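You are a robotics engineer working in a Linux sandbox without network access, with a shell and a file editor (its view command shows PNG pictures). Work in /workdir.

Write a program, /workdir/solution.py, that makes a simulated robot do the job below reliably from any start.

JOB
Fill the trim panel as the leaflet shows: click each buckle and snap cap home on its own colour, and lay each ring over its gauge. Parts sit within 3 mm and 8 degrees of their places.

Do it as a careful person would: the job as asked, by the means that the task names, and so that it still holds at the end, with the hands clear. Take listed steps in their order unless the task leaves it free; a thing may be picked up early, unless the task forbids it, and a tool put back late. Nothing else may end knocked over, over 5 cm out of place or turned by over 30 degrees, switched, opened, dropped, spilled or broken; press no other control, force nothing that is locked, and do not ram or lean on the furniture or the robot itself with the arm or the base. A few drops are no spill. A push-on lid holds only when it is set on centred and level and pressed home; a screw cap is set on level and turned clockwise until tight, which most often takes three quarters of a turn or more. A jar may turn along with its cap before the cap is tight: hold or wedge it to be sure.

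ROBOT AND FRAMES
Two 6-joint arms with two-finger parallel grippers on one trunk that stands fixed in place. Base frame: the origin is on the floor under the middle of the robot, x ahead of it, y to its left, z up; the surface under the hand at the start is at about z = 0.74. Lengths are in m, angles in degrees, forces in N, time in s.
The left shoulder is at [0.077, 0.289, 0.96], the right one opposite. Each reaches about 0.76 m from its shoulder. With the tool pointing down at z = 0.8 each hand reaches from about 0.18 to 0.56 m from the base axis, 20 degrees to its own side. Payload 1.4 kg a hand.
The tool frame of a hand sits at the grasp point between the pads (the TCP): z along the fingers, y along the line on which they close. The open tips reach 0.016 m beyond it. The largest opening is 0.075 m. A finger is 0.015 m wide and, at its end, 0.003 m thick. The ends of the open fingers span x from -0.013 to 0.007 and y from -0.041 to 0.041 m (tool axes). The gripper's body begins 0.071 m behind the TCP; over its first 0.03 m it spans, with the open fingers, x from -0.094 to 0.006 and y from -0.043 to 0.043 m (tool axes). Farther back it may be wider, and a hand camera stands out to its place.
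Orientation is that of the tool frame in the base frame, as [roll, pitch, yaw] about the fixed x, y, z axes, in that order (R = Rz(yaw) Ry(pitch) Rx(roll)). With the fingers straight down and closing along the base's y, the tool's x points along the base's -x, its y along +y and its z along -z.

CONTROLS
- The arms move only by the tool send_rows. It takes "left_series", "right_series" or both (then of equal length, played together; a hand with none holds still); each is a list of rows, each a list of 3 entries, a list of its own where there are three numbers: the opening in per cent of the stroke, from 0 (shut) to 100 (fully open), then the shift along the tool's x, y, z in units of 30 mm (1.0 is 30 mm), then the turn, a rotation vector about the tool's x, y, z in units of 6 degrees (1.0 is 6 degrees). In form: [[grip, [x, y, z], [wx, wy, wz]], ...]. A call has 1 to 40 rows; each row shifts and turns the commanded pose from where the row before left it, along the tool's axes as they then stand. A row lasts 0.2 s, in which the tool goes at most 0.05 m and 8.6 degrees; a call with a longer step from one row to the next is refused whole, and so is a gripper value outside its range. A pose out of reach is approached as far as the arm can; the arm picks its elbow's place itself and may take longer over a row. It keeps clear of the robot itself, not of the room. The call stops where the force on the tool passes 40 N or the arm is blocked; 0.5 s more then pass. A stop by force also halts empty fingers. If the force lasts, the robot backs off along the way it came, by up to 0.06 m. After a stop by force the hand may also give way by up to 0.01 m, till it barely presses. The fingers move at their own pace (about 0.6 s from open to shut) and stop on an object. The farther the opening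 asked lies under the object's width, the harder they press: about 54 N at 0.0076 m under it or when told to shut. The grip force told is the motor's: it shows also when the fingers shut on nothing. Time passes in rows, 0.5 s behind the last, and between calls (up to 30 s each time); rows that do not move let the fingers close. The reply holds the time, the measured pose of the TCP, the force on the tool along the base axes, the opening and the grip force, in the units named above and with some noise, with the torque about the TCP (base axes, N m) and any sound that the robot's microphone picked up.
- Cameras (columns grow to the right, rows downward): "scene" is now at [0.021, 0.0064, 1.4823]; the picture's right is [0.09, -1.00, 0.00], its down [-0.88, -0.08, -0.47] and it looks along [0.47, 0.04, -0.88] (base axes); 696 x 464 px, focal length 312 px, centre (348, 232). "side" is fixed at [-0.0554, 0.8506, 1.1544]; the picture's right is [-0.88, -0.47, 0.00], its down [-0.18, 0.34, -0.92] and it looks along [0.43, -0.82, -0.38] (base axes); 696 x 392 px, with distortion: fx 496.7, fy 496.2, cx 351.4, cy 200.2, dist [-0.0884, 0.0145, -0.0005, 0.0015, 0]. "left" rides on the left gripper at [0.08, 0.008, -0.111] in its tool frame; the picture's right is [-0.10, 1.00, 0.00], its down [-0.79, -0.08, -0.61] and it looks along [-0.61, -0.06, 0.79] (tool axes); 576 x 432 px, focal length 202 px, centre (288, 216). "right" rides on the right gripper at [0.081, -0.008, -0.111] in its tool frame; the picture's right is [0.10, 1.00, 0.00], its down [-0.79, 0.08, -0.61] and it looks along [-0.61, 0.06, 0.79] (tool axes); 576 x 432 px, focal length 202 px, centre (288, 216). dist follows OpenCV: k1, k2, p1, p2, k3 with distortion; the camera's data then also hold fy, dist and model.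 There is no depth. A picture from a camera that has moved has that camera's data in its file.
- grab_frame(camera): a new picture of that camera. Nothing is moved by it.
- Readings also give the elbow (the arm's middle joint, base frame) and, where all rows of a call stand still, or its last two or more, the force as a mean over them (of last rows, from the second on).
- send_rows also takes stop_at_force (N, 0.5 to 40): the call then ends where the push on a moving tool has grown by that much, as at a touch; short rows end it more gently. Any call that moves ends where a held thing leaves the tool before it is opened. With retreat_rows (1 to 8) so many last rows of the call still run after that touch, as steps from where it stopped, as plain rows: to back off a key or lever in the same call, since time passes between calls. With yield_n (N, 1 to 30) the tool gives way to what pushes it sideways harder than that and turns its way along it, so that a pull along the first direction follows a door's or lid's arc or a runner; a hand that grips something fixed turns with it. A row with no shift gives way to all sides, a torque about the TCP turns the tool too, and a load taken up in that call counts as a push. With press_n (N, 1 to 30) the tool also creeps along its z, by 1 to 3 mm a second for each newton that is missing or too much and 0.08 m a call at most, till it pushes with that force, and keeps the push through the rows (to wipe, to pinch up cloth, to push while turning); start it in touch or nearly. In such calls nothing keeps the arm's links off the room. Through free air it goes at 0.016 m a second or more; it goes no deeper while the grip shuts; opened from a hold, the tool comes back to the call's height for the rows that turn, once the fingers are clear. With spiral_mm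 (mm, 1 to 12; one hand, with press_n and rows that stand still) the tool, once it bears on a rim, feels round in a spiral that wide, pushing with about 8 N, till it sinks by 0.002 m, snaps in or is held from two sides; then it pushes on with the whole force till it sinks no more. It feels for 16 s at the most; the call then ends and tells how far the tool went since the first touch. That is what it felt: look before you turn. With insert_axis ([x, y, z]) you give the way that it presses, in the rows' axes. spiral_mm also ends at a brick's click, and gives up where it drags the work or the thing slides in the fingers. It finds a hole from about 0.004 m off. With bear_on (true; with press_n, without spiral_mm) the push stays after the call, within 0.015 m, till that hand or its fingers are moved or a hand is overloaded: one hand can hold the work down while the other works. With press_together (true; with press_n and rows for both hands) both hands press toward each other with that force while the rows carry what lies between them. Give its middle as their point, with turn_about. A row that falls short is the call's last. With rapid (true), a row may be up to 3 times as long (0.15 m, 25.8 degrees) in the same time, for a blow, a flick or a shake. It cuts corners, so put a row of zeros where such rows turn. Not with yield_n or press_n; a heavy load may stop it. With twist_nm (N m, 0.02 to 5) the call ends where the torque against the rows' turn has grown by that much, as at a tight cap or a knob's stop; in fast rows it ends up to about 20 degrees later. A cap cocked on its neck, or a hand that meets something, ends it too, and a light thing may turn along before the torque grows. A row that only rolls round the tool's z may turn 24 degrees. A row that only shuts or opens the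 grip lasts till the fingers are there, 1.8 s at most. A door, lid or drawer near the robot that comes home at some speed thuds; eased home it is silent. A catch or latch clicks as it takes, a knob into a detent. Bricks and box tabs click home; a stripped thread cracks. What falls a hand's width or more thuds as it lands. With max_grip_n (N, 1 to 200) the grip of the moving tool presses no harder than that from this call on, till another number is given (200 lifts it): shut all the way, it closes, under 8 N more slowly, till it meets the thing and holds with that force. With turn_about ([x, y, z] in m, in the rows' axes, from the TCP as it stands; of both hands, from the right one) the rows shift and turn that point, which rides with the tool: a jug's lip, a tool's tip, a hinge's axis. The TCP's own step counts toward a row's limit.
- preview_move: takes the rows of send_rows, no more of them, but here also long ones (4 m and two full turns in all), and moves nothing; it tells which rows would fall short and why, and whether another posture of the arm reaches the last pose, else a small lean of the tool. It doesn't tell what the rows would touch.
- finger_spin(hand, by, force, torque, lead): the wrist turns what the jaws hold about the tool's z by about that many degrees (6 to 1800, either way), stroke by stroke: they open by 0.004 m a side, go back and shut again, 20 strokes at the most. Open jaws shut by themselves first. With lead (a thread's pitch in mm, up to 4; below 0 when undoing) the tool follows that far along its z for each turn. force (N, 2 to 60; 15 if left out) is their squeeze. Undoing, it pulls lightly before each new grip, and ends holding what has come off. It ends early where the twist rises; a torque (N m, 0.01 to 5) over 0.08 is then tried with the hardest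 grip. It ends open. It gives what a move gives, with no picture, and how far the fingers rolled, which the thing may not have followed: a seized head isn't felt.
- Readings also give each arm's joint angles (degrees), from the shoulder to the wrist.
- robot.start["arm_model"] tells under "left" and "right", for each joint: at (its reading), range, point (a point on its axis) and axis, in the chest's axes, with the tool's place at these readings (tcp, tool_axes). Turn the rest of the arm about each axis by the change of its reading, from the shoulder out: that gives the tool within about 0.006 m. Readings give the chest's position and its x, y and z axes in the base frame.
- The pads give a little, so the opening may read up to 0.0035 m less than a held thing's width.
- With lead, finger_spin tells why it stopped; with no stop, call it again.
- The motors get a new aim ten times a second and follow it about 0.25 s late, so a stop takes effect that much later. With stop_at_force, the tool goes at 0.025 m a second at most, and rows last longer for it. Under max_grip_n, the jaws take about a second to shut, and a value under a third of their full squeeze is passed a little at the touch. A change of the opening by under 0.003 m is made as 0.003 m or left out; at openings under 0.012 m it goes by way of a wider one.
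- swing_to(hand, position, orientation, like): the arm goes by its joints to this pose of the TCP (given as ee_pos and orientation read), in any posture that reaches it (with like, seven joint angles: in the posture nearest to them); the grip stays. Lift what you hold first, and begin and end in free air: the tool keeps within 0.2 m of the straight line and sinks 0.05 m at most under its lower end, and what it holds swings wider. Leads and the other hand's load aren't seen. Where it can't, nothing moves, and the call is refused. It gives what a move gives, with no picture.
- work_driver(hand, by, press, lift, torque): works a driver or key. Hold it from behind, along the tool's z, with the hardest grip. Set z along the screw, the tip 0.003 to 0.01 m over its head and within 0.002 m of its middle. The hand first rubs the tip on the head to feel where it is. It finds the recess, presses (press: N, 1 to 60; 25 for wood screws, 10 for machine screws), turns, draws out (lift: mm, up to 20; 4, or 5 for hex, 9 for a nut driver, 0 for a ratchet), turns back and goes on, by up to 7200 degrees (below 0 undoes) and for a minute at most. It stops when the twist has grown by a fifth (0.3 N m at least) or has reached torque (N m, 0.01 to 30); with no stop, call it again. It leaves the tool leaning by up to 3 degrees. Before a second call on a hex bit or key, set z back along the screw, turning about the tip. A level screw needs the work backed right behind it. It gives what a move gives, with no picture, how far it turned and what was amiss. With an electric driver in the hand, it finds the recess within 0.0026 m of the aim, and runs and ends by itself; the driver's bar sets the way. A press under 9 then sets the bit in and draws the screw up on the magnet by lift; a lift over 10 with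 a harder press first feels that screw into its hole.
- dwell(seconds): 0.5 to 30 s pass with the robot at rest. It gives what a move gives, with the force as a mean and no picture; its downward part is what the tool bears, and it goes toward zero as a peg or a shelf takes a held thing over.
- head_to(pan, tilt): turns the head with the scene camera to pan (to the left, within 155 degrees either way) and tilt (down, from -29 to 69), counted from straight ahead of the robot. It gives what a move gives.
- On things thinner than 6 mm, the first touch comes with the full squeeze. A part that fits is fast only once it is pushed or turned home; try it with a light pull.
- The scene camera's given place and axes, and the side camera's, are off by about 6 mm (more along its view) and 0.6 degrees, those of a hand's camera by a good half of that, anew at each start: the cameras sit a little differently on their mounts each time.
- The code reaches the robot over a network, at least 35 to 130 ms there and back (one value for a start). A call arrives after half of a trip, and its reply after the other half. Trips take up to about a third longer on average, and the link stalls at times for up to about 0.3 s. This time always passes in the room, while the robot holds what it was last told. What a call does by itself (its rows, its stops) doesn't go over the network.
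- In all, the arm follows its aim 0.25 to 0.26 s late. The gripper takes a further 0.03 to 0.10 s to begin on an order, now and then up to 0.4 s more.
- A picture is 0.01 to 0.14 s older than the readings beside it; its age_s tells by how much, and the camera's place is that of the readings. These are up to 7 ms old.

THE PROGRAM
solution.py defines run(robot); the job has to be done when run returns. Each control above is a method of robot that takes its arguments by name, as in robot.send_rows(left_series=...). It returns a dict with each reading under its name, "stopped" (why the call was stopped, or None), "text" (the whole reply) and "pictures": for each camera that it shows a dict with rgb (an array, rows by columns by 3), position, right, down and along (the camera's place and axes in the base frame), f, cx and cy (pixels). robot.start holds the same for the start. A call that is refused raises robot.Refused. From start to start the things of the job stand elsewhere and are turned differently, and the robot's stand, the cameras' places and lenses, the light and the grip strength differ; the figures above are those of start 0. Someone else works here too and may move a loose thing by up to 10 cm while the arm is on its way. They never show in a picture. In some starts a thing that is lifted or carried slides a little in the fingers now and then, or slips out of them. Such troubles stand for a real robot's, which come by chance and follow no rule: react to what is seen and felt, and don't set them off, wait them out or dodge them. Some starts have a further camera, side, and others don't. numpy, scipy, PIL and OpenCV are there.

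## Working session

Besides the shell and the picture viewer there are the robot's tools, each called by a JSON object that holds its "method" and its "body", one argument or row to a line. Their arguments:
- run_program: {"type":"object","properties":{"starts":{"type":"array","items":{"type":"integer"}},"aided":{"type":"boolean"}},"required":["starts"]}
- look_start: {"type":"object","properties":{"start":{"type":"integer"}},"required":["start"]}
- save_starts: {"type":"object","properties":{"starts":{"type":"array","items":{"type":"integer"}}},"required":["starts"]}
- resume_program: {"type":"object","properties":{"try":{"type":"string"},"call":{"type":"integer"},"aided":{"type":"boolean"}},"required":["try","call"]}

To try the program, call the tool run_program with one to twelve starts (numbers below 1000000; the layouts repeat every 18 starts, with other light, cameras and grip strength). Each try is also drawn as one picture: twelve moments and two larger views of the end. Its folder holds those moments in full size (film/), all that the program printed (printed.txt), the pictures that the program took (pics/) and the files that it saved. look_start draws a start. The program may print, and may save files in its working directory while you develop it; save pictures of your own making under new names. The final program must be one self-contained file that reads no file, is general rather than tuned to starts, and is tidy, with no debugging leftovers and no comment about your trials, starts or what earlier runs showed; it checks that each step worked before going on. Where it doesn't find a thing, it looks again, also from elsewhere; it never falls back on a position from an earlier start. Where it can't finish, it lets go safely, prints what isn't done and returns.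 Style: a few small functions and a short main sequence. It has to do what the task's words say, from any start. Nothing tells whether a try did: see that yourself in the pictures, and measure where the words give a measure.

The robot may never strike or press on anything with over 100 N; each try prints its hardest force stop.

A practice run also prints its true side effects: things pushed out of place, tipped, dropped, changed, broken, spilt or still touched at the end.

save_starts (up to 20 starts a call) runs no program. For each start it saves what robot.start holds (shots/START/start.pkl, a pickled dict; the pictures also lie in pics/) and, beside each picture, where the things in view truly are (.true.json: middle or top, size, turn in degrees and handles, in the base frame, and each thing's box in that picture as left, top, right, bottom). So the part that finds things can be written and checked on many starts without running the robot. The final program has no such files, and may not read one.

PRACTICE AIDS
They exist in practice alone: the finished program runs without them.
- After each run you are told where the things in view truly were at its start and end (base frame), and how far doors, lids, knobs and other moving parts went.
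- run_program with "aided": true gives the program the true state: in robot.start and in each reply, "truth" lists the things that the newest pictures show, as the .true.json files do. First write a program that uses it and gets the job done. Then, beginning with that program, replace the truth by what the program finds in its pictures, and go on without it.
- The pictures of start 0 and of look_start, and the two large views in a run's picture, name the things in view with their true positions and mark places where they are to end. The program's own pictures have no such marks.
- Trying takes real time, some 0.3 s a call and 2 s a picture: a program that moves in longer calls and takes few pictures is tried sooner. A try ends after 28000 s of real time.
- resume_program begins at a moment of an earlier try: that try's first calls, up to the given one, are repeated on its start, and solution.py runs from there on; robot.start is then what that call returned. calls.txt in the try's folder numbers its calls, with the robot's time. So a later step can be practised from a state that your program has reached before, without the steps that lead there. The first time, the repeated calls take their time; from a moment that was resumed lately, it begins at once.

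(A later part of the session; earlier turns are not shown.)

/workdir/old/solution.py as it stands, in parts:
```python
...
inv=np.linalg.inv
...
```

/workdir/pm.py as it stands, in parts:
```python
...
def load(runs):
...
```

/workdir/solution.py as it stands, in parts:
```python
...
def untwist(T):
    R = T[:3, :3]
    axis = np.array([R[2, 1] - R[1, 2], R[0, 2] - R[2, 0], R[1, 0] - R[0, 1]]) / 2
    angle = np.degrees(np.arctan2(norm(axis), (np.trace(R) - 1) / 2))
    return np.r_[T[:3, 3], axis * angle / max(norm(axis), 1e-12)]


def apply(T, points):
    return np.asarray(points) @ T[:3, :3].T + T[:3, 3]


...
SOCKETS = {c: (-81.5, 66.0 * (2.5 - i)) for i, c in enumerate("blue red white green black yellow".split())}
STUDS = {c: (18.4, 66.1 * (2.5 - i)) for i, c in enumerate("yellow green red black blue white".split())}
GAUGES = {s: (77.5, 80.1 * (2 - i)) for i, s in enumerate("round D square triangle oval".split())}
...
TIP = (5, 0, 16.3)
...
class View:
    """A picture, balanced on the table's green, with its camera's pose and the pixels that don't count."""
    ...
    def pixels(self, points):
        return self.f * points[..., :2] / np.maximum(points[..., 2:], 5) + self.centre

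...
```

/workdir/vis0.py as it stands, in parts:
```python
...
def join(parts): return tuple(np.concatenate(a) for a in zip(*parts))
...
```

```bash
cd /workdir && sed -n '1,168p' runs/027_start1/printed.txt | cut -c1-190 | grep -v "^    off\|press True" | head -130
```

```text
== blue buckle call 26
    locate True [-47.5 384.6  -8.   10.4] 8:94/88,43,88 81/66/31 82/62
    plan left cost 0 tilt 6 final
    pick True w 35.0/35.6 [-0.2  0.   1.6  0.  -0.3  0. ] 9:94/92 10:88/93
    lined True w 35.0 slip [ 0.  -0.  -0.6 -0.3 -1.1 -0.2] aim [-0.1  0.1 -0.  -0.5 -1.1 -0.6] 11:91/95 T[434, 63, 763] y-90.0 t91
== red buckle call 58
    locate True [-133.7  256.2   -8.1  -13.9] 12:83/98,48,98 76/64/33 82/63
    plan left cost 1 tilt 14 final
    pick True w 35.0/35.6 [ 1.2  0.   1.   0.  -0.5  0. ] 13:78/95 14:75/94
    lined True w 35.0 slip [ 0.8 -0.   0.  -0.1 -1.4 -0.5] aim [-0.2  0.7 -0.   0.  -1.1 -0.9] 15:80/89 16:79/86 T[433, -3, 762] y-90.0 t91
    lined True w 35.0 slip [ 0.4 -0.  -0.3 -0.2 -0.4 -0.3] aim [-0.5  0.3 -0.  -0.4  0.1 -0.3] 17:76/89 18:78/90 19:78/90 T[433, -4, 763] y-89.0 t89
    lined True w 35.0 slip [ 0.5 -0.  -0.1 -0.2 -0.8 -0.1] aim [-0.3  0.1 -0.  -0.3 -0.7 -0.1] 20:79/89 T[432, -4, 762] y-89.0 t89
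    put [-167.8  238.3   -7.9  -30.2]
== red buckle call 120
    locate True [-169.3  240.7   -7.8  -29.3] 21:83/100,46,51,62,100 78/61/33 83/63/29
    plan left cost 1 tilt 14 final
    pick True w 34.9/35.6 [-0.8  0.  -0.8  0.   0.2  0. ] 22:81/98 23:70/96
    lined True w 34.9 slip [ 0.1 -0.  -0.6  0.2 -0.6  0.1] aim [-0.3 -0.2 -0.   0.5 -0.7 -0.3] 24:79/95 25:78/93 T[433, -4, 760] y-90.0 t91
    lined True w 34.9 slip [ 0.4 -0.1 -0.2 -0.  -0.4  0. ] aim [-0.1  0.8  0.  -0.  -0.6 -0. ] 26:80/90 27:80/90 T[432, -2, 761] y-90.0 t90
== white buckle call 172
    locate True [144.7 285.9  -7.8 -22.5] 28:84/92,92,34,24,92 67/45/33 51/41/19
    plan left cost 12 tilt 40 final
    pick True w 34.9/35.6 [-0.7  0.  -0.5  0.   0.5  0. ] 29:98/85 30:96/82
    lined True w 34.9 slip [ 1.6 -0.4  0.6  0.2 -3.  -0.3] aim [-0.1  0.7 -0.   0.5 -2.8 -0.7] 31:71/72 32:68/69 33:74/73 T[431, -69, 761] y-91.0 t91
    lined True w 34.9 slip [ 0.  -0.1 -0.2 -0.2  0.4 -0.7] aim [ 0.1 -0.2 -0.  -0.8  0.1 -0.6] 34:83/71 35:85/68 36:84/68 T[431, -70, 761] y-90.0 t88
    lined True w 34.9 slip [ 0.   0.2 -0.4  0.5  1.1  0.9] aim [-0.4  0.5 -0.   1.4  0.9 -0.5] 37:85/65 38:81/66 39:79/69 40:83/64 41:83/68 T[429, -71, 762] y-91.0 t88
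== green buckle call 264
    locate True [143.5 373.3  -8.2 -27.2] 42:29/92,53,91 63/46/33 65/48
    plan left cost 14 tilt 40 final
    pick True w 34.9/35.6 [0.2 0.  1.1 0.  1.1 0. ] 43:94/65 44:92/65 45:87/65
    lined True w 34.9 slip [ 0.1  0.5 -0.1  0.4 -2.   0.5] aim [ 0.5  0.6  0.   1.5 -2.6 -0.5] 46:69/63 47:75/72 48:72/76 49:74/71 T[431, -135, 757] y-91.0 t91
    lined True w 34.9 slip [ 0.4 -0.7 -0.   0.4 -0.4 -0.2] aim [-0.2 -0.5 -0.   0.2 -0.1 -0.2] 50:72/63 51:72/66 52:71/79 53:67/68 T[430, -136, 758] y-90.0 t88
    lined True w 34.9 slip [ 0.2  0.4 -0.2 -0.   0.3 -0.1] aim [ 0.3  0.3  0.  -0.3  0.7 -0.2] 54:70/71 55:70/65 T[431, -135, 758] y-90.0 t88
    put [-175.3  -42.5   -5.1  -60. ]
== green buckle call 342
    locate True [-177.4  -38.2   -8.1  -63.5] 56:85/75,32,44,59,75 60/53/33 59/38/34
    plan right cost 2 tilt 2 final
    pick True w 35.0/35.6 [0.1 0.  0.4 0.  0.3 0. ] 57:94/94 58:95/95 59:94/98
    lined True w 35.0 slip [-0.6 -0.  -0.1  0.1 -1.6  0.9] aim [ 0.1 -0.3  0.   0.3 -1.5  0.9] 60:79/89 61:73/95 T[434, -131, 763] y-89.0 t91
    STOPPED 371 stopped in row 8 (right hand): the arm was blocked (hand on something outside); the commanded pose is now the 
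    STOPPED 372 stopped in row 9 (right hand): the arm was blocked (hand on something outside); the commanded pose is now the 
    press False 4
    lined True w 35.0 slip [ 0.1  0.1  0.   0.1 -0.6  0. ] aim [ 0.4 -0.1  0.   0.1 -0.7  0.1] 62:78/95 T[435, -131, 763] y-90.0 t90
    lined True w 35.0 slip [-0.1  0.  -0.   0.1  0.4 -0.2] aim [ 0.2  0.5  0.  -0.1  0.3 -0.2] 63:78/93 T[434, -131, 762] y-90.0 t89
    put [-172.4  -38.8   -8.3   29.8]
== green buckle call 408
    locate True [-173.2  -39.8   -7.9   29.4] 64:84/98,54,36,50,98 62/52/33 66/55/35
    plan right cost 0 tilt 6 final
    pick True w 35.0/35.6 [ 0.1  0.   0.4  0.  -0.   0. ] 65:88/92
    lined True w 35.0 slip [ 0.   0.1  0.4  0.  -0.9  0. ] aim [ 0.5 -0.2  0.  -0.5 -1.   0.4] 66:80/87 67:78/86 68:77/87 T[436, -131, 763] y-89.0 t91
== black buckle call 443
    locate True [-137.7  370.5   -8.1   32.7] 69:83/95,47,95 76/63/36 77/57
    plan left cost 8 tilt 2 [-167.  240.   -8.   30.]
    pick True w 35.0/35.6 [ 0.9  0.   0.9  0.  -0.2  0. ] 70:72/85 71:69/86 72:72/92
    put [-165.1  238.7   -7.9   29.9]
== black buckle call 470
    locate True [-165.1  239.3   -8.1   30.1] 73:90/91,51,66,56,91 76/61/36 74/54/19
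    plan right cost 1 tilt 20 final
    pick True w 35.0/35.6 [-1.3  0.  -1.6  0.   0.2  0. ] 74:88/84
    lined True w 34.9 slip [ 0.9  0.1  0.7  0.3 -1.4  0. ] aim [-0.5  0.5 -0.   0.5 -0.5 -0.1] 75:86/73 76:85/70 77:84/64 T[433, -197, 763] y-90.0 t90
== yellow buckle call 506
    locate True [-51.8 261.2  -8.1  19.6] 78:83/92,51,46,43,92 72/63/33 77/57/22
    plan right cost 7 tilt 38 final
    pick False w 48.9/35.6  79:84/5
== yellow buckle call 520
    locate True [  0.9 308.8  -8.1  12.2] 80:94/84,44,51,45,84 70/63/33 80/60/28
    plan left cost 8 tilt 12 [-167.  240.   -8.   30.]
    pick True w 35.0/35.6 [-0.1  0.   1.7  0.  -0.1  0. ] 81:95/96
    put [-166.2  240.2   -6.7   29.7]
== yellow buckle call 542
    locate True [-166.5  241.    -8.    29.5] 82:79/92,43,93 75/64/33 71/54
    plan right cost 1 tilt 22 final
    pick True w 34.9/35.6 [-0.5  0.  -1.3  0.   0.6  0. ] 83:87/91 84:86/93
    lined True w 34.9 slip [ 2.2  0.1 -0.4 -0.3 -1.3 -0.7] aim [-0.1 -0.6 -0.  -1.  -0.5  0.5] 85:86/89 86:85/91 87:85/92 88:84/87 89:79/90 T[433, -265, 762] y-89.0 t90
    STOPPED 582 stopped in row 9 (right hand): the arm was blocked; the commanded pose is now the measured one
== yellow cap call 589
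    locate True [-174.2  116.5   -8.     0. ] 90:80/100,100 82/38/36 77
    plan left cost 2 tilt 28 final
    pick True w 18.8/19.5 [ 0.4  0.  -0.   0.   0.3  0. ] 91:88/100 92:88/100
    lined True w 18.8 slip [ 0.6 -0.   0.2 -0.1 -0.6  0. ] aim [ 0.1  0.   0.   1.1 -0.3  0.4] 93:96/100 94:96/100 95:95/100 96:94/100 97:95/100 T[562, 64, 764] y50.0 t0
    press False 1
    lined True w 18.8 slip [ 0.  -0.1  0.  -0.  -0.1 -0. ] aim [-0.  -0.6  0.   0.8 -0.4  0.2] 98:96/100 99:95/100 100:95/100 101:95/100 102:96/100 T[564, 66, 765] y50.0 t1
    press False 4
    lined True w 18.6 slip [-0.1 -0.  -0.1 -0.1 -0.   0. ] aim [-0.2  0.1 -0.  -0.1 -0.1  0.3] 103:93/86 104:95/93 T[565, 64, 768] y50.0 t0
== green cap call 697
    locate True [-79.4 516.   -8.1  -0. ] 105:46/92,92 79/28/16 75
    plan left cost 3 tilt 34 final
    pick True w 18.5/19.5 [0.5 0.  1.2 0.  0.2 0. ] 106:3/75 107:2/78 108:3/71
    lined True w 18.5 slip [-0.5  0.  -0.2  0.1 -0.6  0. ] aim [-0.1  0.4 -0.   1.2 -0.5  0. ] 109:95/93 110:96/92 111:94/93 112:94/92 T[565, -2, 764] y78.0 t2
== red cap call 744
    locate True [-165.4 -451.4   -8.1    0. ] 113:31/100,100 81/33/30 79
    plan right cost 1 tilt 26 final
    pick True w 18.8/19.5 [ 0.2  0.  -0.5  0.  -0.3  0. ] 114:0/96
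    lined True w 18.8 slip [ 0.6  0.2  0.4 -0.  -0.9 -0. ] aim [ 0.2 -0.2  0.  -0.4 -0.9 -0.1] 115:92/100 116:95/100 T[566, -66, 771] y-69.0 t2
== black cap call 780
    locate True [-209.5  334.7   -8.     0. ] 117:30/100,34,100 73/56/38 80/32
    plan right cost 3 tilt 34 final
    pick True w 18.5/19.5 [-0.2  0.  -0.3  0.   0.6  0. ] 118:0/100 119:0/100 120:0/100
    lined True w 18.5 slip [ 0.5  0.1  0.1 -0.   0.  -0. ] aim [-0.1 -0.4 -0.  -0.  -0.1  0.3] 121:95/100 122:91/100 123:93/100 124:93/100 125:93/100 T[564, -133, 771] y129.0 t1
== blue cap call 837
    locate True [159.3  95.2  -8.4  -0. ] 126:95/100,96,100 80/33/19 60/36
    plan right cost 245 tilt 50 DRAG
    dragged from [158.4  94.9  -8.1  -0. ] 127:20/100 128:21/100 129:20/100
== blue cap call 862
    locate True [159.5  94.   -8.4  -0. ] 130:93/100,100,100 80/33/18 61/36
    plan right cost 244 tilt 50 DRAG
    dragged from [158.9  93.7  -8.1  -0. ] 131:19/100 132:21/100 133:20/100
== blue cap call 891
    locate True [159.7  92.9  -8.4  -0. ] 134:96/100,100,100 81/32/21 60/45
    plan right cost 241 tilt 50 DRAG
    dragged from [158.2  93.4  -8.1  -0. ] 135:18/100 136:18/100 137:19/100
== blue cap call 939
    locate True [159.9  92.2  -8.4  -0. ] 138:95/100,100,100 82/31/22 60/49
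    plan right cost 240 tilt 50 DRAG
    dragged from [157.3  94.4  -8.   -0. ] 139:18/100 140:16/100 141:19/100
== blue cap call 987
    locate True [152.5 -16.5  -8.3  -0. ] 142:95/100,100,100 81/32/17 64/18
    plan right cost 17 tilt 48 [-161. -380.   -8.  -30.]
    pick True w 18.6/19.5 [1.2 0.  2.5 0.  0.2 0. ] 143:78/82 144:75/96 145:78/92
    put [-146.3 -387.7   -4.6  -29.6]
== blue cap call 1018
    locate True [-145.7 -385.    -8.1    0. ] 146:97/100,100 82/32/18 78
    plan right cost 0 tilt 16 final
    pick True w 18.6/19.5 [-0.3  0.   0.3  0.  -0.1  0. ] 147:48/100 148:47/100 149:46/100
    lined True w 18.6 slip [ 0.   0.1  0.1 -0.  -0.5  0. ] aim [ 0.  -0.2 -0.   0.2 -0.6  0.1] 150:98/100 151:98/100 152:98/100 T[565, -199, 768] y-131.0 t1
== white cap call 1061
    locate True [-159.1 -138.1   -7.9    0. ] 153:58/100,73,85,59,100 82/35/35 73/27/19
    plan right cost 0 tilt 16 final
    pick True w 18.8/19.5 [-0.7  0.   0.   0.   0.1  0. ] 154:47/100
    lined True w 18.8 slip [-0.1  0.  -0.1  0.   0.4  0. ] aim [ 0.2  0.1  0.  -0.5  0.3 -0. ] 155:98/75 156:96/100 157:97/93 T[563, -199, 756] y-131.0 t0
```

```bash
cd /workdir && for s in 1 8 13; do echo START $s; sed -n '1,/cap call/p' runs/027_start$s/printed.txt | grep  "^    off\|press\|^==\|plan\|STOP" | cut -c1-100 | awk '/^==/{printf "\n%s %s:",$2,$5;next} /plan/{printf " [%s t%s %s]",$2,$6,($7=="final"?"F":"r");next} {sub(/^ +/,""); gsub(/  +/," "); printf " | %s",$0}' | grep "F\]" | cut -c1-330; done
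```

```text
START 1
blue 26: [left t6 F] | off [-2. 0.6 -0.4 0.3 0.6 -0.1] tip 0.8 | press True 3
red 58: [left t14 F] | off [-20.3 -0.2 0.8 1.1 3.7 -1.6] tip 3.1 | off [-18.9 0.6 0.3 1.5 3.6 -1.2] tip 3.0 | off [-22.9 -2.7 -1.3 0.8 4.2 -1.4] tip 2.1
red 120: [left t14 F] | off [-21.5 -0.5 0.1 1.1 4. -1.4] tip 4.2 | off [-1.7 1.5 -1.4 0.5 0.6 0.2] tip 2.1 | press True 2
white 172: [left t40 F] | off [-17. 1.2 1.6 2.2 2.6 -1.5] tip 4.4 | off [-17.2 1.2 1.4 2. 2.6 -1.9] tip 4.2 | off [-0.4 0.6 -1. 0.3 0.4 -0.3] tip 1.4 | press True 2
green 264: [left t40 F] | off [-22.8 -1.5 -0.3 2.4 3. -2.4] tip 1.2 | off [-18.4 0.6 1.1 2.6 2.1 -1.8] tip 2.5 | off [-20.8 0.1 0.1 2.5 2.7 -2. ] tip 1.7
green 342: [right t2 F] | off [-1.9 -0.6 -0.5 -0.4 1. -0.1] tip 1.5 | STOPPED 371 stopped in row 8 (right hand): the arm was blocked (hand on something outside); the  | STOPPED 372 stopped in row 9 (right hand): the arm was blocked (hand on something outside); the  | press False 4 | off [-19.2 -0.6 0.4 -0.7 4.2 0.4] tip 3.5 | of
green 408: [right t6 F] | off [-3. -0.9 -0.9 -0.4 0.7 -0.4] tip 0.4 | press True 2
black 470: [right t20 F] | off [-1.4 -0.6 -1.4 -0.3 0.9 -0.1] tip 1.5 | press True 2
yellow 506: [right t38 F]
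yellow 542: [right t22 F] | off [-1.5 -0.3 -1.9 -0.3 0.5 0.1] tip 1.6 | STOPPED 582 stopped in row 9 (right hand): the arm was blocked; the commanded pose is now the me | press True 3
START 8
blue 26: [left t12 F] | off [-0.9 0.3 -0.8 0.3 0.6 0.2] tip 1.2 | press True 2
red 66: [left t16 F] | off [-18.6 0.2 0.7 1.3 4.2 -0.9] tip 2.7 | off [-19.1 0.4 -0. 1.1 4.2 -1.1] tip 2.2 | off [-20.8 -0.2 0.3 1.1 4.5 -1.2] tip 2.7
red 136: [left t16 F] | off [-1.4 0.4 -0.1 0.4 0.7 0.3] tip 2.3 | press True 2
white 196: [left t36 F] | off [-0.7 1.1 -0.4 0.8 -0. 0.3] tip 0.0 | press True 2
black 309: [right t16 F] | off [-19.7 0.6 0.6 -1.1 4.5 0.4] tip 3.2 | off [-21.7 1. 0.4 -1.1 4.8 0.3] tip 2.9 | off [-22. 0.9 0.6 -1.2 5. 1. ] tip 3.0
black 385: [right t12 F] | off [-1.3 -0.6 -1.2 -0.4 0.8 0. ] tip -0.5 | press True 2
yellow 446: [right t16 F] | off [-20.7 0.3 0.9 -0.9 4.7 0.5] tip 2.6 | off [-19.4 0. 0.2 -0.6 4.2 0.2] tip 2.4 | off [-21.1 0.7 0. -1. 4.8 0.4] tip 2.7
yellow 523: [right t8 F] | off [-19.5 0.1 1.2 -0.7 4.4 0.5] tip 4.2 | off [-18.9 0.4 0.2 -0.5 4.3 0.2] tip 3.9 | off [-20. 0.5 -0.3 -0.8 4.2 0.3] tip 3.8
yellow 597: [right t8 F] | off [-20.3 0.7 1. -0.6 4.9 0.4] tip 3.2 | STOPPED 628 stopped in row 3 (right hand): the held thing left the tool; the commanded pose is n
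yellow 637: [right t8 F] | off [-28.2 -1.4 0.7 -0.8 6.6 0.7] tip 3.8 | off [-28.6 -0.4 1.3 -0.8 6.5 0.6] tip 3.6 | off [-27. -0.6 2.5 -0.6 6.2 0.5] tip 4.0
yellow 716: [right t8 F] | off [-19.7 0.6 1. -0.7 4.5 0.4] tip 3.1 | off [-19.2 0.9 0.6 -0.6 4.5 0.2] tip 3.4 | off [-19.5 0.5 -0.1 -0.7 4.6 0.5] tip 3.1
green 828: [left t36 F] | off [-19.4 -1.5 4.8 1.7 3.1 -1.8] tip 6.6 | off [-20.4 -2.4 2.4 1.8 2.6 -1.9] tip 4.3 | off [-22. -0.9 0.1 2.4 3.7 -1.7] tip 2.2
yellow 941: [right t8 F] | off [-19. 0.2 1.2 -0.6 4.6 0.2] tip 4.2 | off [-18.9 0.4 0.7 -0.6 4.6 0.3] tip 4.2 | off [-19. 0.7 0.4 -0.7 4.5 0.5] tip 4.1
yellow 1000: [right t8 F] | off [-19.9 0.5 0.5 -0.5 4.6 0.3] tip 2.6 | off [-19.1 0.7 0.3 -0.7 4.5 0.1] tip 3.1 | off [-19.1 0.6 0.2 -0.7 4.3 0.3] tip 3.3
yellow 1061: [right t8 F] | off [-19.4 1. 1.2 -0.7 4.6 0.5] tip 3.2 | off [-18.9 0.9 1. -0.5 4.5 0. ] tip 3.5 | off [-18.6 1.1 0.6 -0.7 4.8 0.2] tip 3.4
yellow 1120: [right t8 F] | off [-1.2 -0.4 -0.7 -0.2 0.9 0.1] tip 0.7 | press True 2
START 13
blue 26: [left t12 F] | off [-3.9 -0.1 0.3 -0.1 1.3 0.3] tip 2.6 | press True 1
red 72: [left t18 F] | off [-2.1 0.3 -0.3 0.1 0.3 0. ] tip 1.4 | press True 1
white 135: [left t28 F] | off [-1.9 0.4 -0.5 0.6 0.6 0.1] tip 2.2 | press True 2
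green 169: [left t36 F]
green 180: [left t36 F]
green 191: [left t36 F]
green 202: [left t36 F]
green 213: [left t36 F]
green 224: [left t36 F]
black 261: [right t8 F] | off [-19.6 -0.3 0.7 -0.6 4.4 0.1] tip 3.4 | off [-19.6 -0.4 0.4 -1. 4.5 0.2] tip 3.5 | off [-19.8 0.2 0.1 -0.7 4.3 0.1] tip 3.3
black 332: [right t8 F] | off [-1.3 -0.6 -1.3 -0.4 0.5 -0.3] tip 0.7 | press True 2
yellow 391: [right t4 F] | off [-20. -0.7 0.4 -0.8 5. 0.2] tip 2.3 | off [-19.6 -1. 0.5 -0.9 4.9 0.4] tip 2.9 | off [-20. -0.6 -0.2 -0.9 4.6 0.3] tip 2.3
yellow 443: [right t6 F] | off [-2.4 -0.4 -1.3 -0.3 0.5 -0.2] tip -0.8 | press True 2
green 485: [left t36 F]
green 496: [left t36 F]
green 507: [left t36 F]
green 518: [left t36 F]
green 529: [left t36 F]
green 540: [left t36 F]
green 551: [left t36 F]
green 562: [left t36 F]
green 573: [left t36 F]
green 584: [left t36 F]
```

```bash
cd /workdir && cat > vb.py <<'EOF'
from solution import *
import sys
# held part's pose per move relative to goal
_,L,M=pickle.load(open('runs/%s/log.pkl'%sys.argv[1],'rb')); a,b,p=map(int,sys.argv[2:5])
parts=[*map(Tongue, SOCKETS), *map(Cap, STUDS), *map(Ring, GAUGES)]; part=parts[p]
f=lambda v:' '.join('%5.1f'%x for x in v)
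for m in M:
    if a<=m['call']<=b:
        l=L[m['nlog']-1]
        if l['held'] is None: continue
        held=l['mount']@l['aligns'][-1][2]
        o=min((untwist(inv(part.goal@A)@m['pose']@held) for A in part.alike),key=lambda v:abs(v[5]))
        print(m['call'],m['nlog'],'n%-2d'%m['n'],'off',f(o),'| lag',f(m['aim']-m['q']),'| tipz %.1f'%apply(m['pose'],TIP)[2],'w%.1f'%(1000*m['reply'][m['side']+'_width']),'F',f(m['reply'][m['side']+'_wrist_force']))
EOF
python vb.py 027_start1 30 57 0; echo; python vb.py 027_start1 70 112 1; echo;  python vb.py 027_start1 140 170 1
```

```text
45 12 n1  off -32.3  -0.5   0.2  -0.6  -1.1  -0.7 | lag   0.0   1.4  -0.3  -0.0  -0.1  -0.1 | tipz 0.9 w35.0 F  -3.1   1.8   2.6
46 12 n2  off -31.7  -0.2   0.7  -0.5  -1.2  -0.7 | lag   0.0   0.0  -0.3   0.0  -0.1   0.0 | tipz 1.3 w35.0 F  -1.5   0.6   0.1
47 12 n6  off -13.2  -0.3  -0.6  -0.2  -0.1  -0.0 | lag   0.4   2.1  -1.2   0.2  -0.1   0.4 | tipz 0.3 w35.0 F  -8.1   5.3   4.2
48 12 n5  off  -2.0   0.6  -0.4   0.2   0.7  -0.1 | lag   0.6   2.3  -1.4  -0.6  -0.5   0.6 | tipz 0.8 w35.0 F -11.3   4.5   4.4
49 12 n3  off  -1.9   1.0  -0.2   0.2   0.7  -0.1 | lag   0.5  -0.2  -0.6  -3.3  -1.4   0.0 | tipz 0.9 w35.0 F -11.0   4.0  -0.1
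50 12 n3  off  -0.1   0.7   0.4   0.2   0.2  -0.5 | lag   0.5  -0.0  -1.0  -2.5  -1.4  -0.4 | tipz 1.4 w35.0 F   5.5  -5.3   1.9
51 12 n3  off  -0.1   0.8  -0.1   0.0  -0.2  -0.5 | lag   0.5   0.1  -1.5  -2.3  -1.6   0.1 | tipz 0.9 w35.0 F -12.6   5.6  -0.4
52 12 n1  off  -0.1   0.8  -0.2   0.0  -0.2  -0.5 | lag   0.1  -0.1  -0.3  -0.2  -0.1   0.0 | tipz 0.7 w35.0 F  -5.9   2.6  -1.4
53 12 n1  off  -0.1   0.9  -0.1   0.0  -0.1  -0.5 | lag   0.1  -0.1  -0.2  -0.3  -0.1   0.0 | tipz 0.8 w49.0 F  -4.6   2.0  -0.5
54 12 n4  off  13.2  -7.2  37.4  -2.2  -4.2  -0.5 | lag   0.1  -1.9  -0.2  -0.0   0.0  -0.0 | tipz 37.1 w49.0 F   4.1  -2.1  -2.3
55 12 n3  off  21.3 -11.6  63.7  -3.8  -7.0  -0.5 | lag  -0.1  -1.9  -0.2  -0.0  -0.1   0.0 | tipz 62.5 w49.0 F   4.1  -1.9  -2.7
56 12 n18 off -297.0 438.5 154.7  -2.6   4.3  59.3 | lag   0.1  -0.6   0.8   0.4   0.8   0.3 | tipz 157.1 w49.0 F   2.4   2.8   0.5

75 16 n2  off -30.2  -1.2   8.1  -0.5  -1.8  -0.9 | lag   0.1  -0.0  -0.2  -0.3   0.0  -0.0 | tipz 8.7 w35.0 F  -2.9   2.2  -1.4
76 16 n2  off -29.5  -1.7   8.5  -0.7  -2.0  -0.9 | lag   0.0   0.0  -0.2   0.1   0.0  -0.1 | tipz 9.1 w35.0 F  -2.8   1.6  -0.5
78 17 n1  off -32.5   0.4  -0.4   0.0  -1.1  -0.9 | lag   0.0   1.4  -0.3   0.0  -0.0   0.1 | tipz 0.4 w35.0 F  -4.5   3.8   3.7
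79 17 n6  off -21.8  -1.5  -0.6   0.3   1.4  -0.2 | lag   0.9   1.9  -0.6  -1.7  -0.6   0.6 | tipz 1.0 w35.0 F -11.2   7.2   3.3
80 17 n7  off -20.3  -0.2   0.8   1.1   3.7  -1.5 | lag   1.6   2.6  -1.5  -3.5  -2.3   0.2 | tipz 3.1 w35.0 F -12.2   4.5   6.1
81 17 n5  off -34.7   0.4   1.1   0.2   1.2  -0.3 | lag  -0.5  -1.9   1.6  -1.1  -0.3  -0.6 | tipz 2.6 w35.0 F   8.4  -5.7  -1.3
82 17 n4  off -24.3  -8.3  33.3  -2.4  -1.9  -0.3 | lag  -0.1  -2.3  -0.4   0.2   0.0  -0.0 | tipz 33.8 w35.0 F   1.6  -1.4  -3.7
83 17 n1  off -21.6 -10.0  36.0  -2.7  -2.7  -0.2 | lag  -0.5  -2.5   1.5  -1.6  -0.9  -0.7 | tipz 36.3 w35.0 F   6.9  -6.2  -1.5
84 17 n3  off -28.9  -4.0  10.5  -1.0  -0.8  -0.1 | lag  -0.1   1.5   0.8  -0.7  -0.8  -0.6 | tipz 11.3 w35.0 F   0.6  -1.4   3.0
86 18 n2  off -27.6  -2.6  10.1  -1.3  -1.1  -0.1 | lag  -0.1   0.0  -0.2  -0.0  -0.1   0.0 | tipz 11.3 w35.0 F   0.1   0.3   0.2
87 18 n2  off -28.3  -3.4  10.1  -1.5  -0.9  -0.1 | lag  -0.1   0.0  -0.3   0.0  -0.1   0.0 | tipz 11.3 w35.0 F   0.3  -0.4  -0.4
88 18 n2  off -28.6  -3.5   9.6  -1.5  -0.9  -0.2 | lag  -0.0  -0.0  -0.2   0.0   0.0  -0.1 | tipz 10.9 w35.0 F  -4.4   4.2  -0.8
89 18 n2  off -29.5  -2.8   9.7  -1.3  -0.7  -0.2 | lag  -0.0  -0.0  -0.2  -0.2  -0.1  -0.0 | tipz 10.9 w35.0 F  -4.9   3.7  -0.2
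91 19 n2  off -29.8  -2.8   9.3  -1.0  -0.3  -0.0 | lag   0.0  -0.1  -0.3  -0.2  -0.0   0.1 | tipz 10.7 w35.0 F  -2.3   2.8   0.7
92 19 n2  off -29.6  -2.6   9.3  -0.9  -0.4  -0.0 | lag   0.1  -0.1  -0.2  -0.2   0.1  -0.0 | tipz 10.7 w35.0 F  -3.4   2.7  -0.3
93 19 n2  off -29.1  -2.4   9.6  -0.9  -0.4   0.0 | lag   0.0  -0.0  -0.2  -0.1  -0.1  -0.0 | tipz 11.0 w35.0 F  -0.6   0.7  -0.4
95 20 n1  off -32.7   0.7  -1.0  -0.3   0.2  -0.3 | lag  -0.0   1.3  -0.3   0.1  -0.0  -0.1 | tipz 0.7 w35.0 F  -3.4   3.7   2.7
96 20 n6  off -20.4  -0.2  -1.4   0.3   0.8  -0.3 | lag   0.8   2.3  -1.6  -0.4  -1.1   0.5 | tipz 0.4 w35.0 F  -9.6   6.1   3.8
97 20 n7  off -18.9   0.6   0.3   1.5   3.6  -1.2 | lag   1.5   2.2  -0.8  -4.0  -1.6   0.4 | tipz 3.0 w35.0 F -13.9   6.8   4.6
98 20 n5  off -38.7   1.9  -0.9   0.5   2.0  -0.5 | lag  -0.5  -2.0   1.3  -1.5  -0.6  -0.7 | tipz 1.3 w35.0 F   8.2  -6.1  -1.1
99 20 n4  off -26.0  -8.8  38.6  -2.7  -1.8  -0.6 | lag  -0.1  -1.6  -0.2  -0.0  -0.1  -0.0 | tipz 39.5 w35.0 F   5.0  -2.3  -2.7
100 20 n1  off -20.9 -10.9  39.0  -3.1  -3.0  -0.4 | lag  -0.4  -2.0   1.3  -1.4  -1.0  -0.8 | tipz 39.6 w35.0 F   7.3  -6.4  -1.5
101 20 n3  off -29.6  -2.6   9.0  -0.9  -0.8   0.1 | lag  -0.0   1.6   0.3  -0.4  -0.7  -0.4 | tipz 10.3 w35.0 F   1.4  -2.0   3.0
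103 21 n1  off -32.5  -0.9  -0.3  -0.3  -0.8  -0.2 | lag   0.1   1.5  -0.3   0.1  -0.1  -0.1 | tipz 1.4 w35.0 F  -5.6   4.1   2.8
104 21 n2  off -32.2  -0.7  -0.2  -0.4  -0.8  -0.1 | lag  -0.1   0.1  -0.3  -0.1  -0.4   0.0 | tipz 1.5 w35.0 F  -0.3   0.6   0.6
105 21 n2  off -32.0  -0.4  -0.1  -0.4  -0.8  -0.1 | lag  -0.1   0.1  -0.3  -0.0  -0.2  -0.0 | tipz 1.6 w35.0 F  -3.1   2.4  -0.4
106 21 n6  off -23.5  -4.1  -1.4  -0.1   1.3  -0.6 | lag   1.0   2.1  -1.2  -0.7  -0.8   0.6 | tipz 1.0 w35.0 F -10.6   6.6   3.2
107 21 n8  off -22.9  -2.7  -1.3   0.8   4.2  -1.4 | lag   1.8   2.2  -1.2  -3.7  -2.9   0.6 | tipz 2.1 w35.0 F -14.2   4.6   3.9
108 21 n4  off -38.1   1.7  -0.8   0.1   2.0  -0.5 | lag  -0.6  -1.8   1.0  -1.1  -0.9  -0.9 | tipz 1.8 w35.0 F   7.7  -6.3  -0.5
109 21 n4  off -26.9  -7.6  33.4  -2.6  -1.3  -0.6 | lag  -0.1  -2.2  -0.2  -0.0  -0.1  -0.0 | tipz 34.9 w35.0 F   0.1   0.6  -3.4
110 21 n9  off -64.1 129.8  37.5  -1.3  -6.8 -29.5 | lag   0.3  -1.7   1.0  -1.5   0.6   0.8 | tipz 37.1 w35.0 F   5.7  -4.4  -1.7
111 21 n4  off -78.3 137.3   5.7  -0.2  -1.9 -30.0 | lag   0.1   1.0   0.9  -1.2   0.0   0.4 | tipz 7.1 w35.0 F  -0.9   0.1   2.1
112 21 n1  off -85.8 140.9  -7.9   0.2   0.3 -30.0 | lag  -0.0   1.7  -0.2  -0.1  -0.1  -0.0 | tipz -5.8 w35.0 F  -5.9   2.7   5.6

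141 25 n2  off -30.1  -1.1   6.4   0.1  -1.4  -0.1 | lag   0.1   0.0  -0.3  -0.2   0.1   0.0 | tipz 9.1 w34.9 F   0.0  -0.3  -1.3
142 25 n2  off -29.8  -0.7   6.4   0.1  -1.4  -0.0 | lag   0.1   0.0  -0.3  -0.2   0.0  -0.0 | tipz 9.1 w34.9 F   1.3  -1.8  -0.8
143 25 n2  off -30.2  -1.8   6.6  -0.0  -1.4  -0.1 | lag   0.2   0.0  -0.3   0.1  -0.1   0.0 | tipz 9.2 w34.9 F  -3.9   2.8  -1.3
145 26 n1  off -32.1  -0.6  -0.2   0.5  -0.8  -0.3 | lag   0.1   1.5  -0.3   0.1   0.0  -0.0 | tipz 2.6 w34.9 F  -3.9   3.2   2.6
146 26 n2  off -32.5  -0.8  -0.2   0.5  -0.7  -0.4 | lag   0.0   0.1  -0.3  -0.1  -0.2  -0.0 | tipz 2.6 w34.9 F   1.0  -0.1  -0.3
147 26 n2  off -32.5  -0.8  -0.1   0.5  -0.7  -0.4 | lag   0.0   0.1  -0.3   0.0  -0.1   0.0 | tipz 2.6 w34.9 F   0.2  -0.5  -0.3
148 26 n2  off -32.0  -0.3  -0.1   0.6  -0.9  -0.4 | lag   0.0   0.1  -0.3   0.0  -0.1   0.0 | tipz 2.7 w34.9 F  -1.9   1.0   0.4
149 26 n6  off -22.6  -2.2  -0.6   0.4   1.1  -0.4 | lag   1.0   2.1  -1.1  -1.2  -0.3   0.7 | tipz 2.7 w34.9 F -10.9   5.5   2.9
150 26 n8  off -21.5  -0.5   0.1   1.1   4.0  -1.4 | lag   1.6   2.5  -1.2  -3.8  -2.0   0.4 | tipz 4.2 w34.9 F -13.4   6.3   4.6
151 26 n4  off -35.9   2.5   0.5   0.1   1.3  -0.3 | lag  -0.7  -1.4   0.7  -0.6  -0.5  -0.7 | tipz 3.9 w34.9 F   8.3  -5.3   0.3
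152 26 n4  off -24.8  -6.7  35.1  -2.6  -2.0  -0.3 | lag  -0.1  -1.8  -0.3   0.0  -0.0   0.0 | tipz 37.5 w34.9 F   5.3  -4.0  -1.9
153 26 n1  off -23.1  -8.9  34.9  -2.6  -2.9  -0.2 | lag  -0.3  -1.8   0.5  -0.9  -0.7  -0.6 | tipz 37.1 w34.9 F   7.8  -6.2  -1.2
154 26 n3  off -30.7  -2.5   7.9  -0.8  -0.7  -0.2 | lag  -0.0   1.8  -0.8  -0.2  -0.7  -0.1 | tipz 10.6 w34.9 F  -1.1   1.2   1.9
156 27 n2  off -28.4  -3.9   7.7  -1.0  -1.4   0.0 | lag   0.0   0.0  -0.3   0.4  -0.0   0.0 | tipz 10.6 w34.9 F  -1.2   0.8  -0.9
157 27 n2  off -29.5  -2.4   7.6  -0.7  -1.2   0.0 | lag  -0.1   0.0  -0.2  -0.2  -0.1  -0.0 | tipz 10.6 w34.9 F  -2.1   2.0  -0.3
159 28 n1  off -31.8  -0.4   2.1  -0.3  -0.8  -0.1 | lag   0.1   1.8  -0.3   0.0  -0.0   0.0 | tipz 5.2 w34.9 F  -1.9   2.0   2.0
160 28 n1  off -32.1  -0.6   2.0  -0.2  -0.8  -0.2 | lag   0.1   1.9  -0.3  -0.0   0.0  -0.0 | tipz 5.1 w34.9 F   0.0  -0.3   2.6
161 28 n1  off -33.0   0.2  -0.8  -0.0  -0.5  -0.2 | lag  -0.0   1.7  -0.3  -0.0   0.0  -0.0 | tipz 2.3 w34.9 F  -3.7   3.6   2.6
162 28 n6  off -14.8   1.4  -1.7   0.3   0.1   0.3 | lag   0.5   2.1  -1.1   0.2   0.3   0.5 | tipz 1.6 w34.9 F  -9.3   6.2   3.0
163 28 n6  off  -1.7   1.5  -1.4   0.5   0.6   0.2 | lag   0.6   2.2  -1.2  -0.5   0.3   0.8 | tipz 2.1 w34.9 F -10.4   7.8   2.5
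164 28 n3  off  -0.9   1.8  -1.0   0.4   0.4   0.2 | lag   0.6   0.1  -1.1  -2.4  -1.7   0.2 | tipz 2.4 w34.9 F   5.3  -5.4   1.6
165 28 n3  off   0.3   2.1  -1.0   0.3  -0.2   0.3 | lag   0.6   0.1  -1.3  -2.1  -1.6   0.0 | tipz 2.2 w34.9 F  -4.6   2.0   0.2
166 28 n1  off   0.3   2.1  -1.0   0.3  -0.2   0.3 | lag   0.2  -0.1  -0.3   0.0  -0.1   0.0 | tipz 2.2 w34.9 F   3.3  -2.5   0.4
167 28 n1  off  -0.1   1.8  -1.2   0.4  -0.2   0.2 | lag   0.2  -0.1  -0.3  -0.0  -0.1   0.0 | tipz 2.1 w48.9 F  -1.2   0.3   0.2
168 28 n4  off  11.4  -6.8  34.6  -2.2  -3.5   0.3 | lag  -0.0  -2.0  -0.2  -0.0  -0.1  -0.0 | tipz 37.0 w48.9 F   2.7  -1.8  -3.3
169 28 n3  off  18.0 -11.9  60.3  -4.0  -5.8   0.3 | lag   0.0  -2.0  -0.3   0.0   0.1   0.0 | tipz 61.9 w48.9 F   6.4  -3.4  -1.5
170 28 n19 off -298.0 498.9 147.4  -6.5  12.7  59.6 | lag   0.5  -0.3   0.1   0.8   0.9   0.7 | tipz 154.4 w48.9 F   3.6   3.3   0.5
```

```bash
cd /workdir && cat > zz.py <<'EOF'
from solution import *
import sys
# zz.py RUN idx x y z half zoom : crop round a panel-frame point
_,L,M=pickle.load(open('runs/%s/log.pkl'%sys.argv[1],'rb')); out=[]
for i,p,h in eval(sys.argv[2]):
    l=L[i]; v=View(l['pic'],l['pose']); c=v.pixels(apply(inv(l['pose']),p)).round().astype(int); c=np.clip(c,h,np.array([576,432])-h)
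    a=cv2.resize(l['pic']['rgb'][c[1]-h:c[1]+h,c[0]-h:c[0]+h,::-1],(480,480),interpolation=cv2.INTER_CUBIC); cv2.putText(a,str(i),(4,18),0,.6,(255,255,0),2); out.append(a)
n=min(3,len(out)); out+=[out[0]*0]*(-len(out)%n); cv2.imwrite('v/a.png',np.vstack([np.hstack(out[i:i+n]) for i in range(0,len(out),n)]))
EOF
python zz.py 027_start1 "[(16,(-100,99,8),55),(16,(-81,33,6),35),(33,(-100,33,8),55),(33,(-81,-33,6),35),(49,(-100,-33,8),55),(49,(-81,-99,6),35)]"
```

```text
(no output)
```

View /workdir/v/a.png

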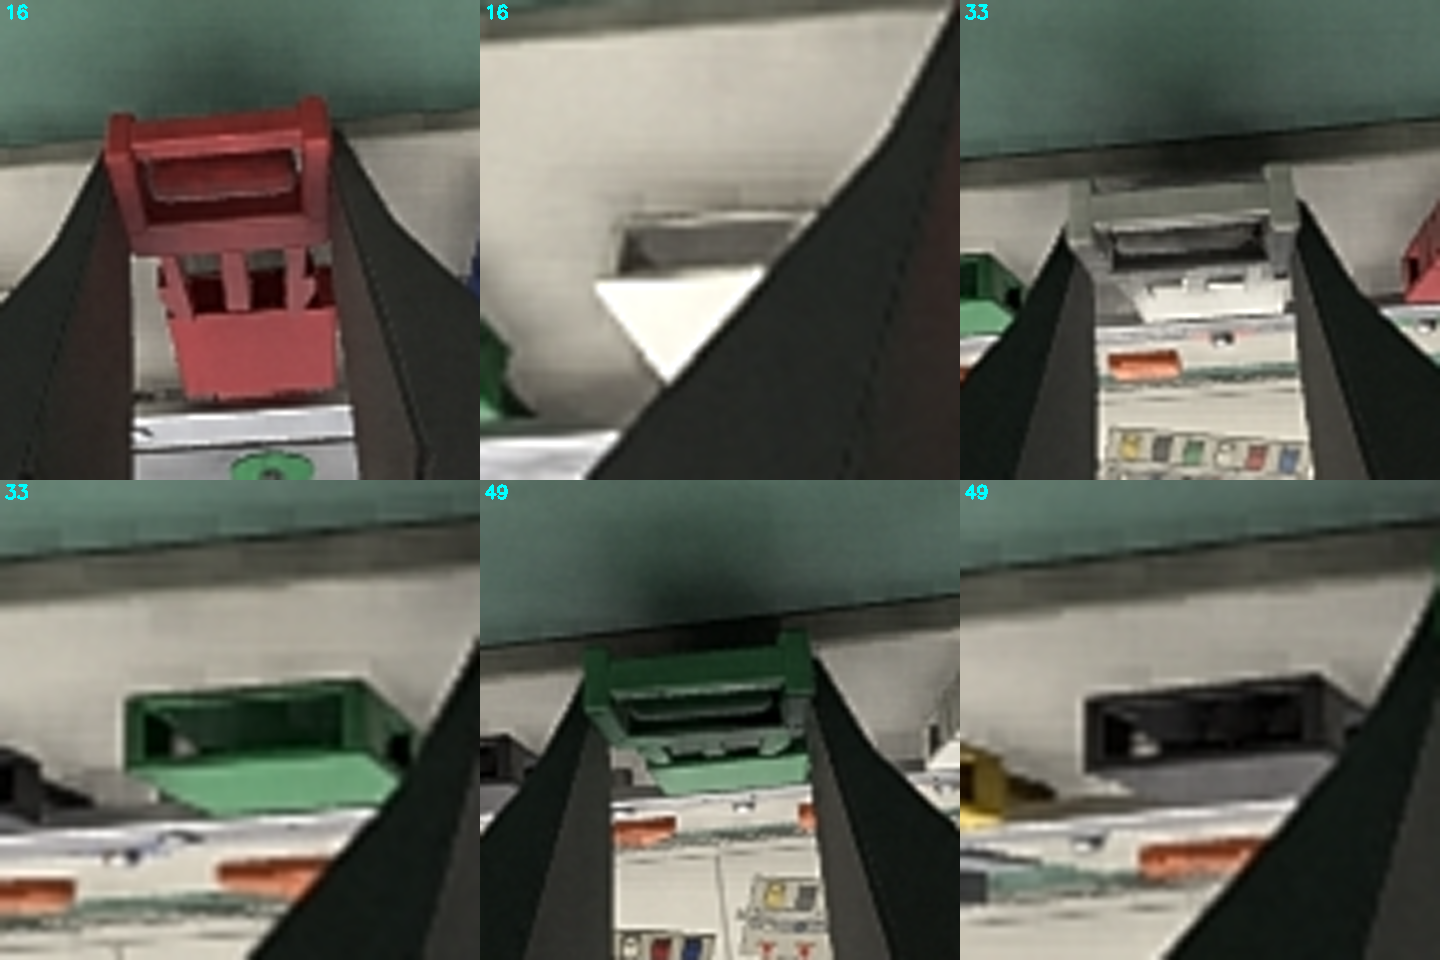

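```bash
cd /workdir && python -c "
import pickle
_,L,M=pickle.load(open('runs/027_start1/log.pkl','rb'))
for t in L[19]['pic']['truth'][:30]: print(t)
m=[m for m in M if m['call']==97][0]; print(m['reply']['text'])
" | cut -c1-330; cat x9.py
```

```text
{'name': 'round ring', 'centre': [0.561, -0.463, 0.757], 'size': [0.05, 0.05, 0.008], 'yaw': -81.0, 'tilt': 0, 'foot_top_z': [0.753, 0.761]}
{'name': 'd-shaped ring', 'centre': [0.465, -0.389, 0.757], 'size': [0.051, 0.04, 0.008], 'yaw': -81.0, 'tilt': 0, 'foot_top_z': [0.753, 0.761]}
{'name': 'square ring', 'centre': [0.629, -0.363, 0.757], 'size': [0.044, 0.044, 0.008], 'yaw': -81.0, 'tilt': 0, 'foot_top_z': [0.753, 0.761]}
{'name': 'triangle ring', 'centre': [0.483, -0.475, 0.757], 'size': [0.054, 0.05, 0.008], 'yaw': -81.0, 'tilt': 0, 'foot_top_z': [0.753, 0.761]}
{'name': 'oval ring', 'centre': [0.547, -0.376, 0.757], 'size': [0.055, 0.031, 0.008], 'yaw': -81.0, 'tilt': 0, 'foot_top_z': [0.753, 0.761]}
{'name': 'buckle tongue', 'centre': [0.462, 0.065, 0.754], 'size': [0.036, 0.012, 0.051], 'yaw': -90.0, 'tilt': 90, 'foot_top_z': [0.748, 0.76]}
{'name': 'buckle tongue', 'centre': [0.433, -0.004, 0.763], 'size': [0.036, 0.012, 0.051], 'yaw': -89.0, 'tilt': 89, 'foot_top_z': [0.757, 0.77]}
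{'name': 'buckle tongue', 'centre': [0.689, 0.185, 0.746], 'size': [0.036, 0.012, 0.051], 'yaw': -113.0, 'tilt': 90, 'foot_top_z': [0.74, 0.752]}
{'name': 'buckle tongue', 'centre': [0.69, 0.27, 0.746], 'size': [0.036, 0.012, 0.051], 'yaw': -117.0, 'tilt': 90, 'foot_top_z': [0.74, 0.752]}
{'name': 'buckle tongue', 'centre': [0.405, 0.27, 0.746], 'size': [0.036, 0.012, 0.051], 'yaw': -57.0, 'tilt': 90, 'foot_top_z': [0.74, 0.752]}
{'name': 'buckle tongue', 'centre': [0.492, 0.161, 0.746], 'size': [0.036, 0.012, 0.051], 'yaw': -70.0, 'tilt': 90, 'foot_top_z': [0.74, 0.752]}
{'name': 'snap cap', 'centre': [0.37, 0.017, 0.745], 'size': [0.02, 0.02, 0.01], 'yaw': 36.0, 'tilt': 0, 'foot_top_z': [0.74, 0.75]}
{'name': 'snap cap', 'centre': [0.468, 0.414, 0.745], 'size': [0.02, 0.02, 0.01], 'yaw': 123.0, 'tilt': 0, 'foot_top_z': [0.74, 0.75]}
{'name': 'snap cap', 'centre': [0.381, -0.548, 0.745], 'size': [0.02, 0.02, 0.01], 'yaw': -143.0, 'tilt': 0, 'foot_top_z': [0.74, 0.75]}
{'name': 'snap cap', 'centre': [0.334, 0.236, 0.745], 'size': [0.02, 0.02, 0.01], 'yaw': 174.0, 'tilt': 0, 'foot_top_z': [0.74, 0.75]}
{'name': 'snap cap', 'centre': [0.703, -0.005, 0.745], 'size': [0.02, 0.02, 0.01], 'yaw': -117.0, 'tilt': 0, 'foot_top_z': [0.74, 0.75]}
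time_s: 160.4
left_ee_pos: [0.4288, -0.007, 0.77]
left_orientation: [179.4, 9.0, -178.2]
left_wrist_force: [-13.9, 6.8, 4.6]
left_wrist_torque: [-0.03, -0.2, 0.03]
left_width: 0.035
left_gripper_force: 51.1
left_joint angles: [38.6, 59.2, 0.0, 63.2, 51.1, 96.2, 40.0]
left_elbow: [0.2531, 0.146, 1.0949]
right_ee_pos: [0.1574, -0.4934, 0.92]
right_orientation: [-179.7, -0.1, 117.8]
right_wrist_force: [0.7, -1.2, -0.4]
right_wrist_torque: [-0.07, -0.02, -0.01]
right_width: 0.075
right_gripper_force: 0.1
right_joint angles: [-62.9, -0.7, 0.0, 119.1, 61.7, 90.3, -0.7]
right_elbow: [0.0681, -0.3151, 1.2242]
left joints allow a turn about the tool's z of: [160.0, -80.0]
chest position: [-0.0001, 0.0, 0.9601]
chest axes: [[1.0, 0.0, 0.0001], [0.0, 1.0, 0.0], [-0.0001, 0.0, 1.0]]
head pan, tilt: [0.1, 58.0]
def job(robot):
    cell=Cell(robot); cell.survey()
    for hand in cell.hands: cell.calibrate(hand)
    for part in cell.parts: work_on(cell,part,3)
    cell.park(); print([p.name for p in cell.parts if not p.done])
def run(robot): logged(job,robot)
```

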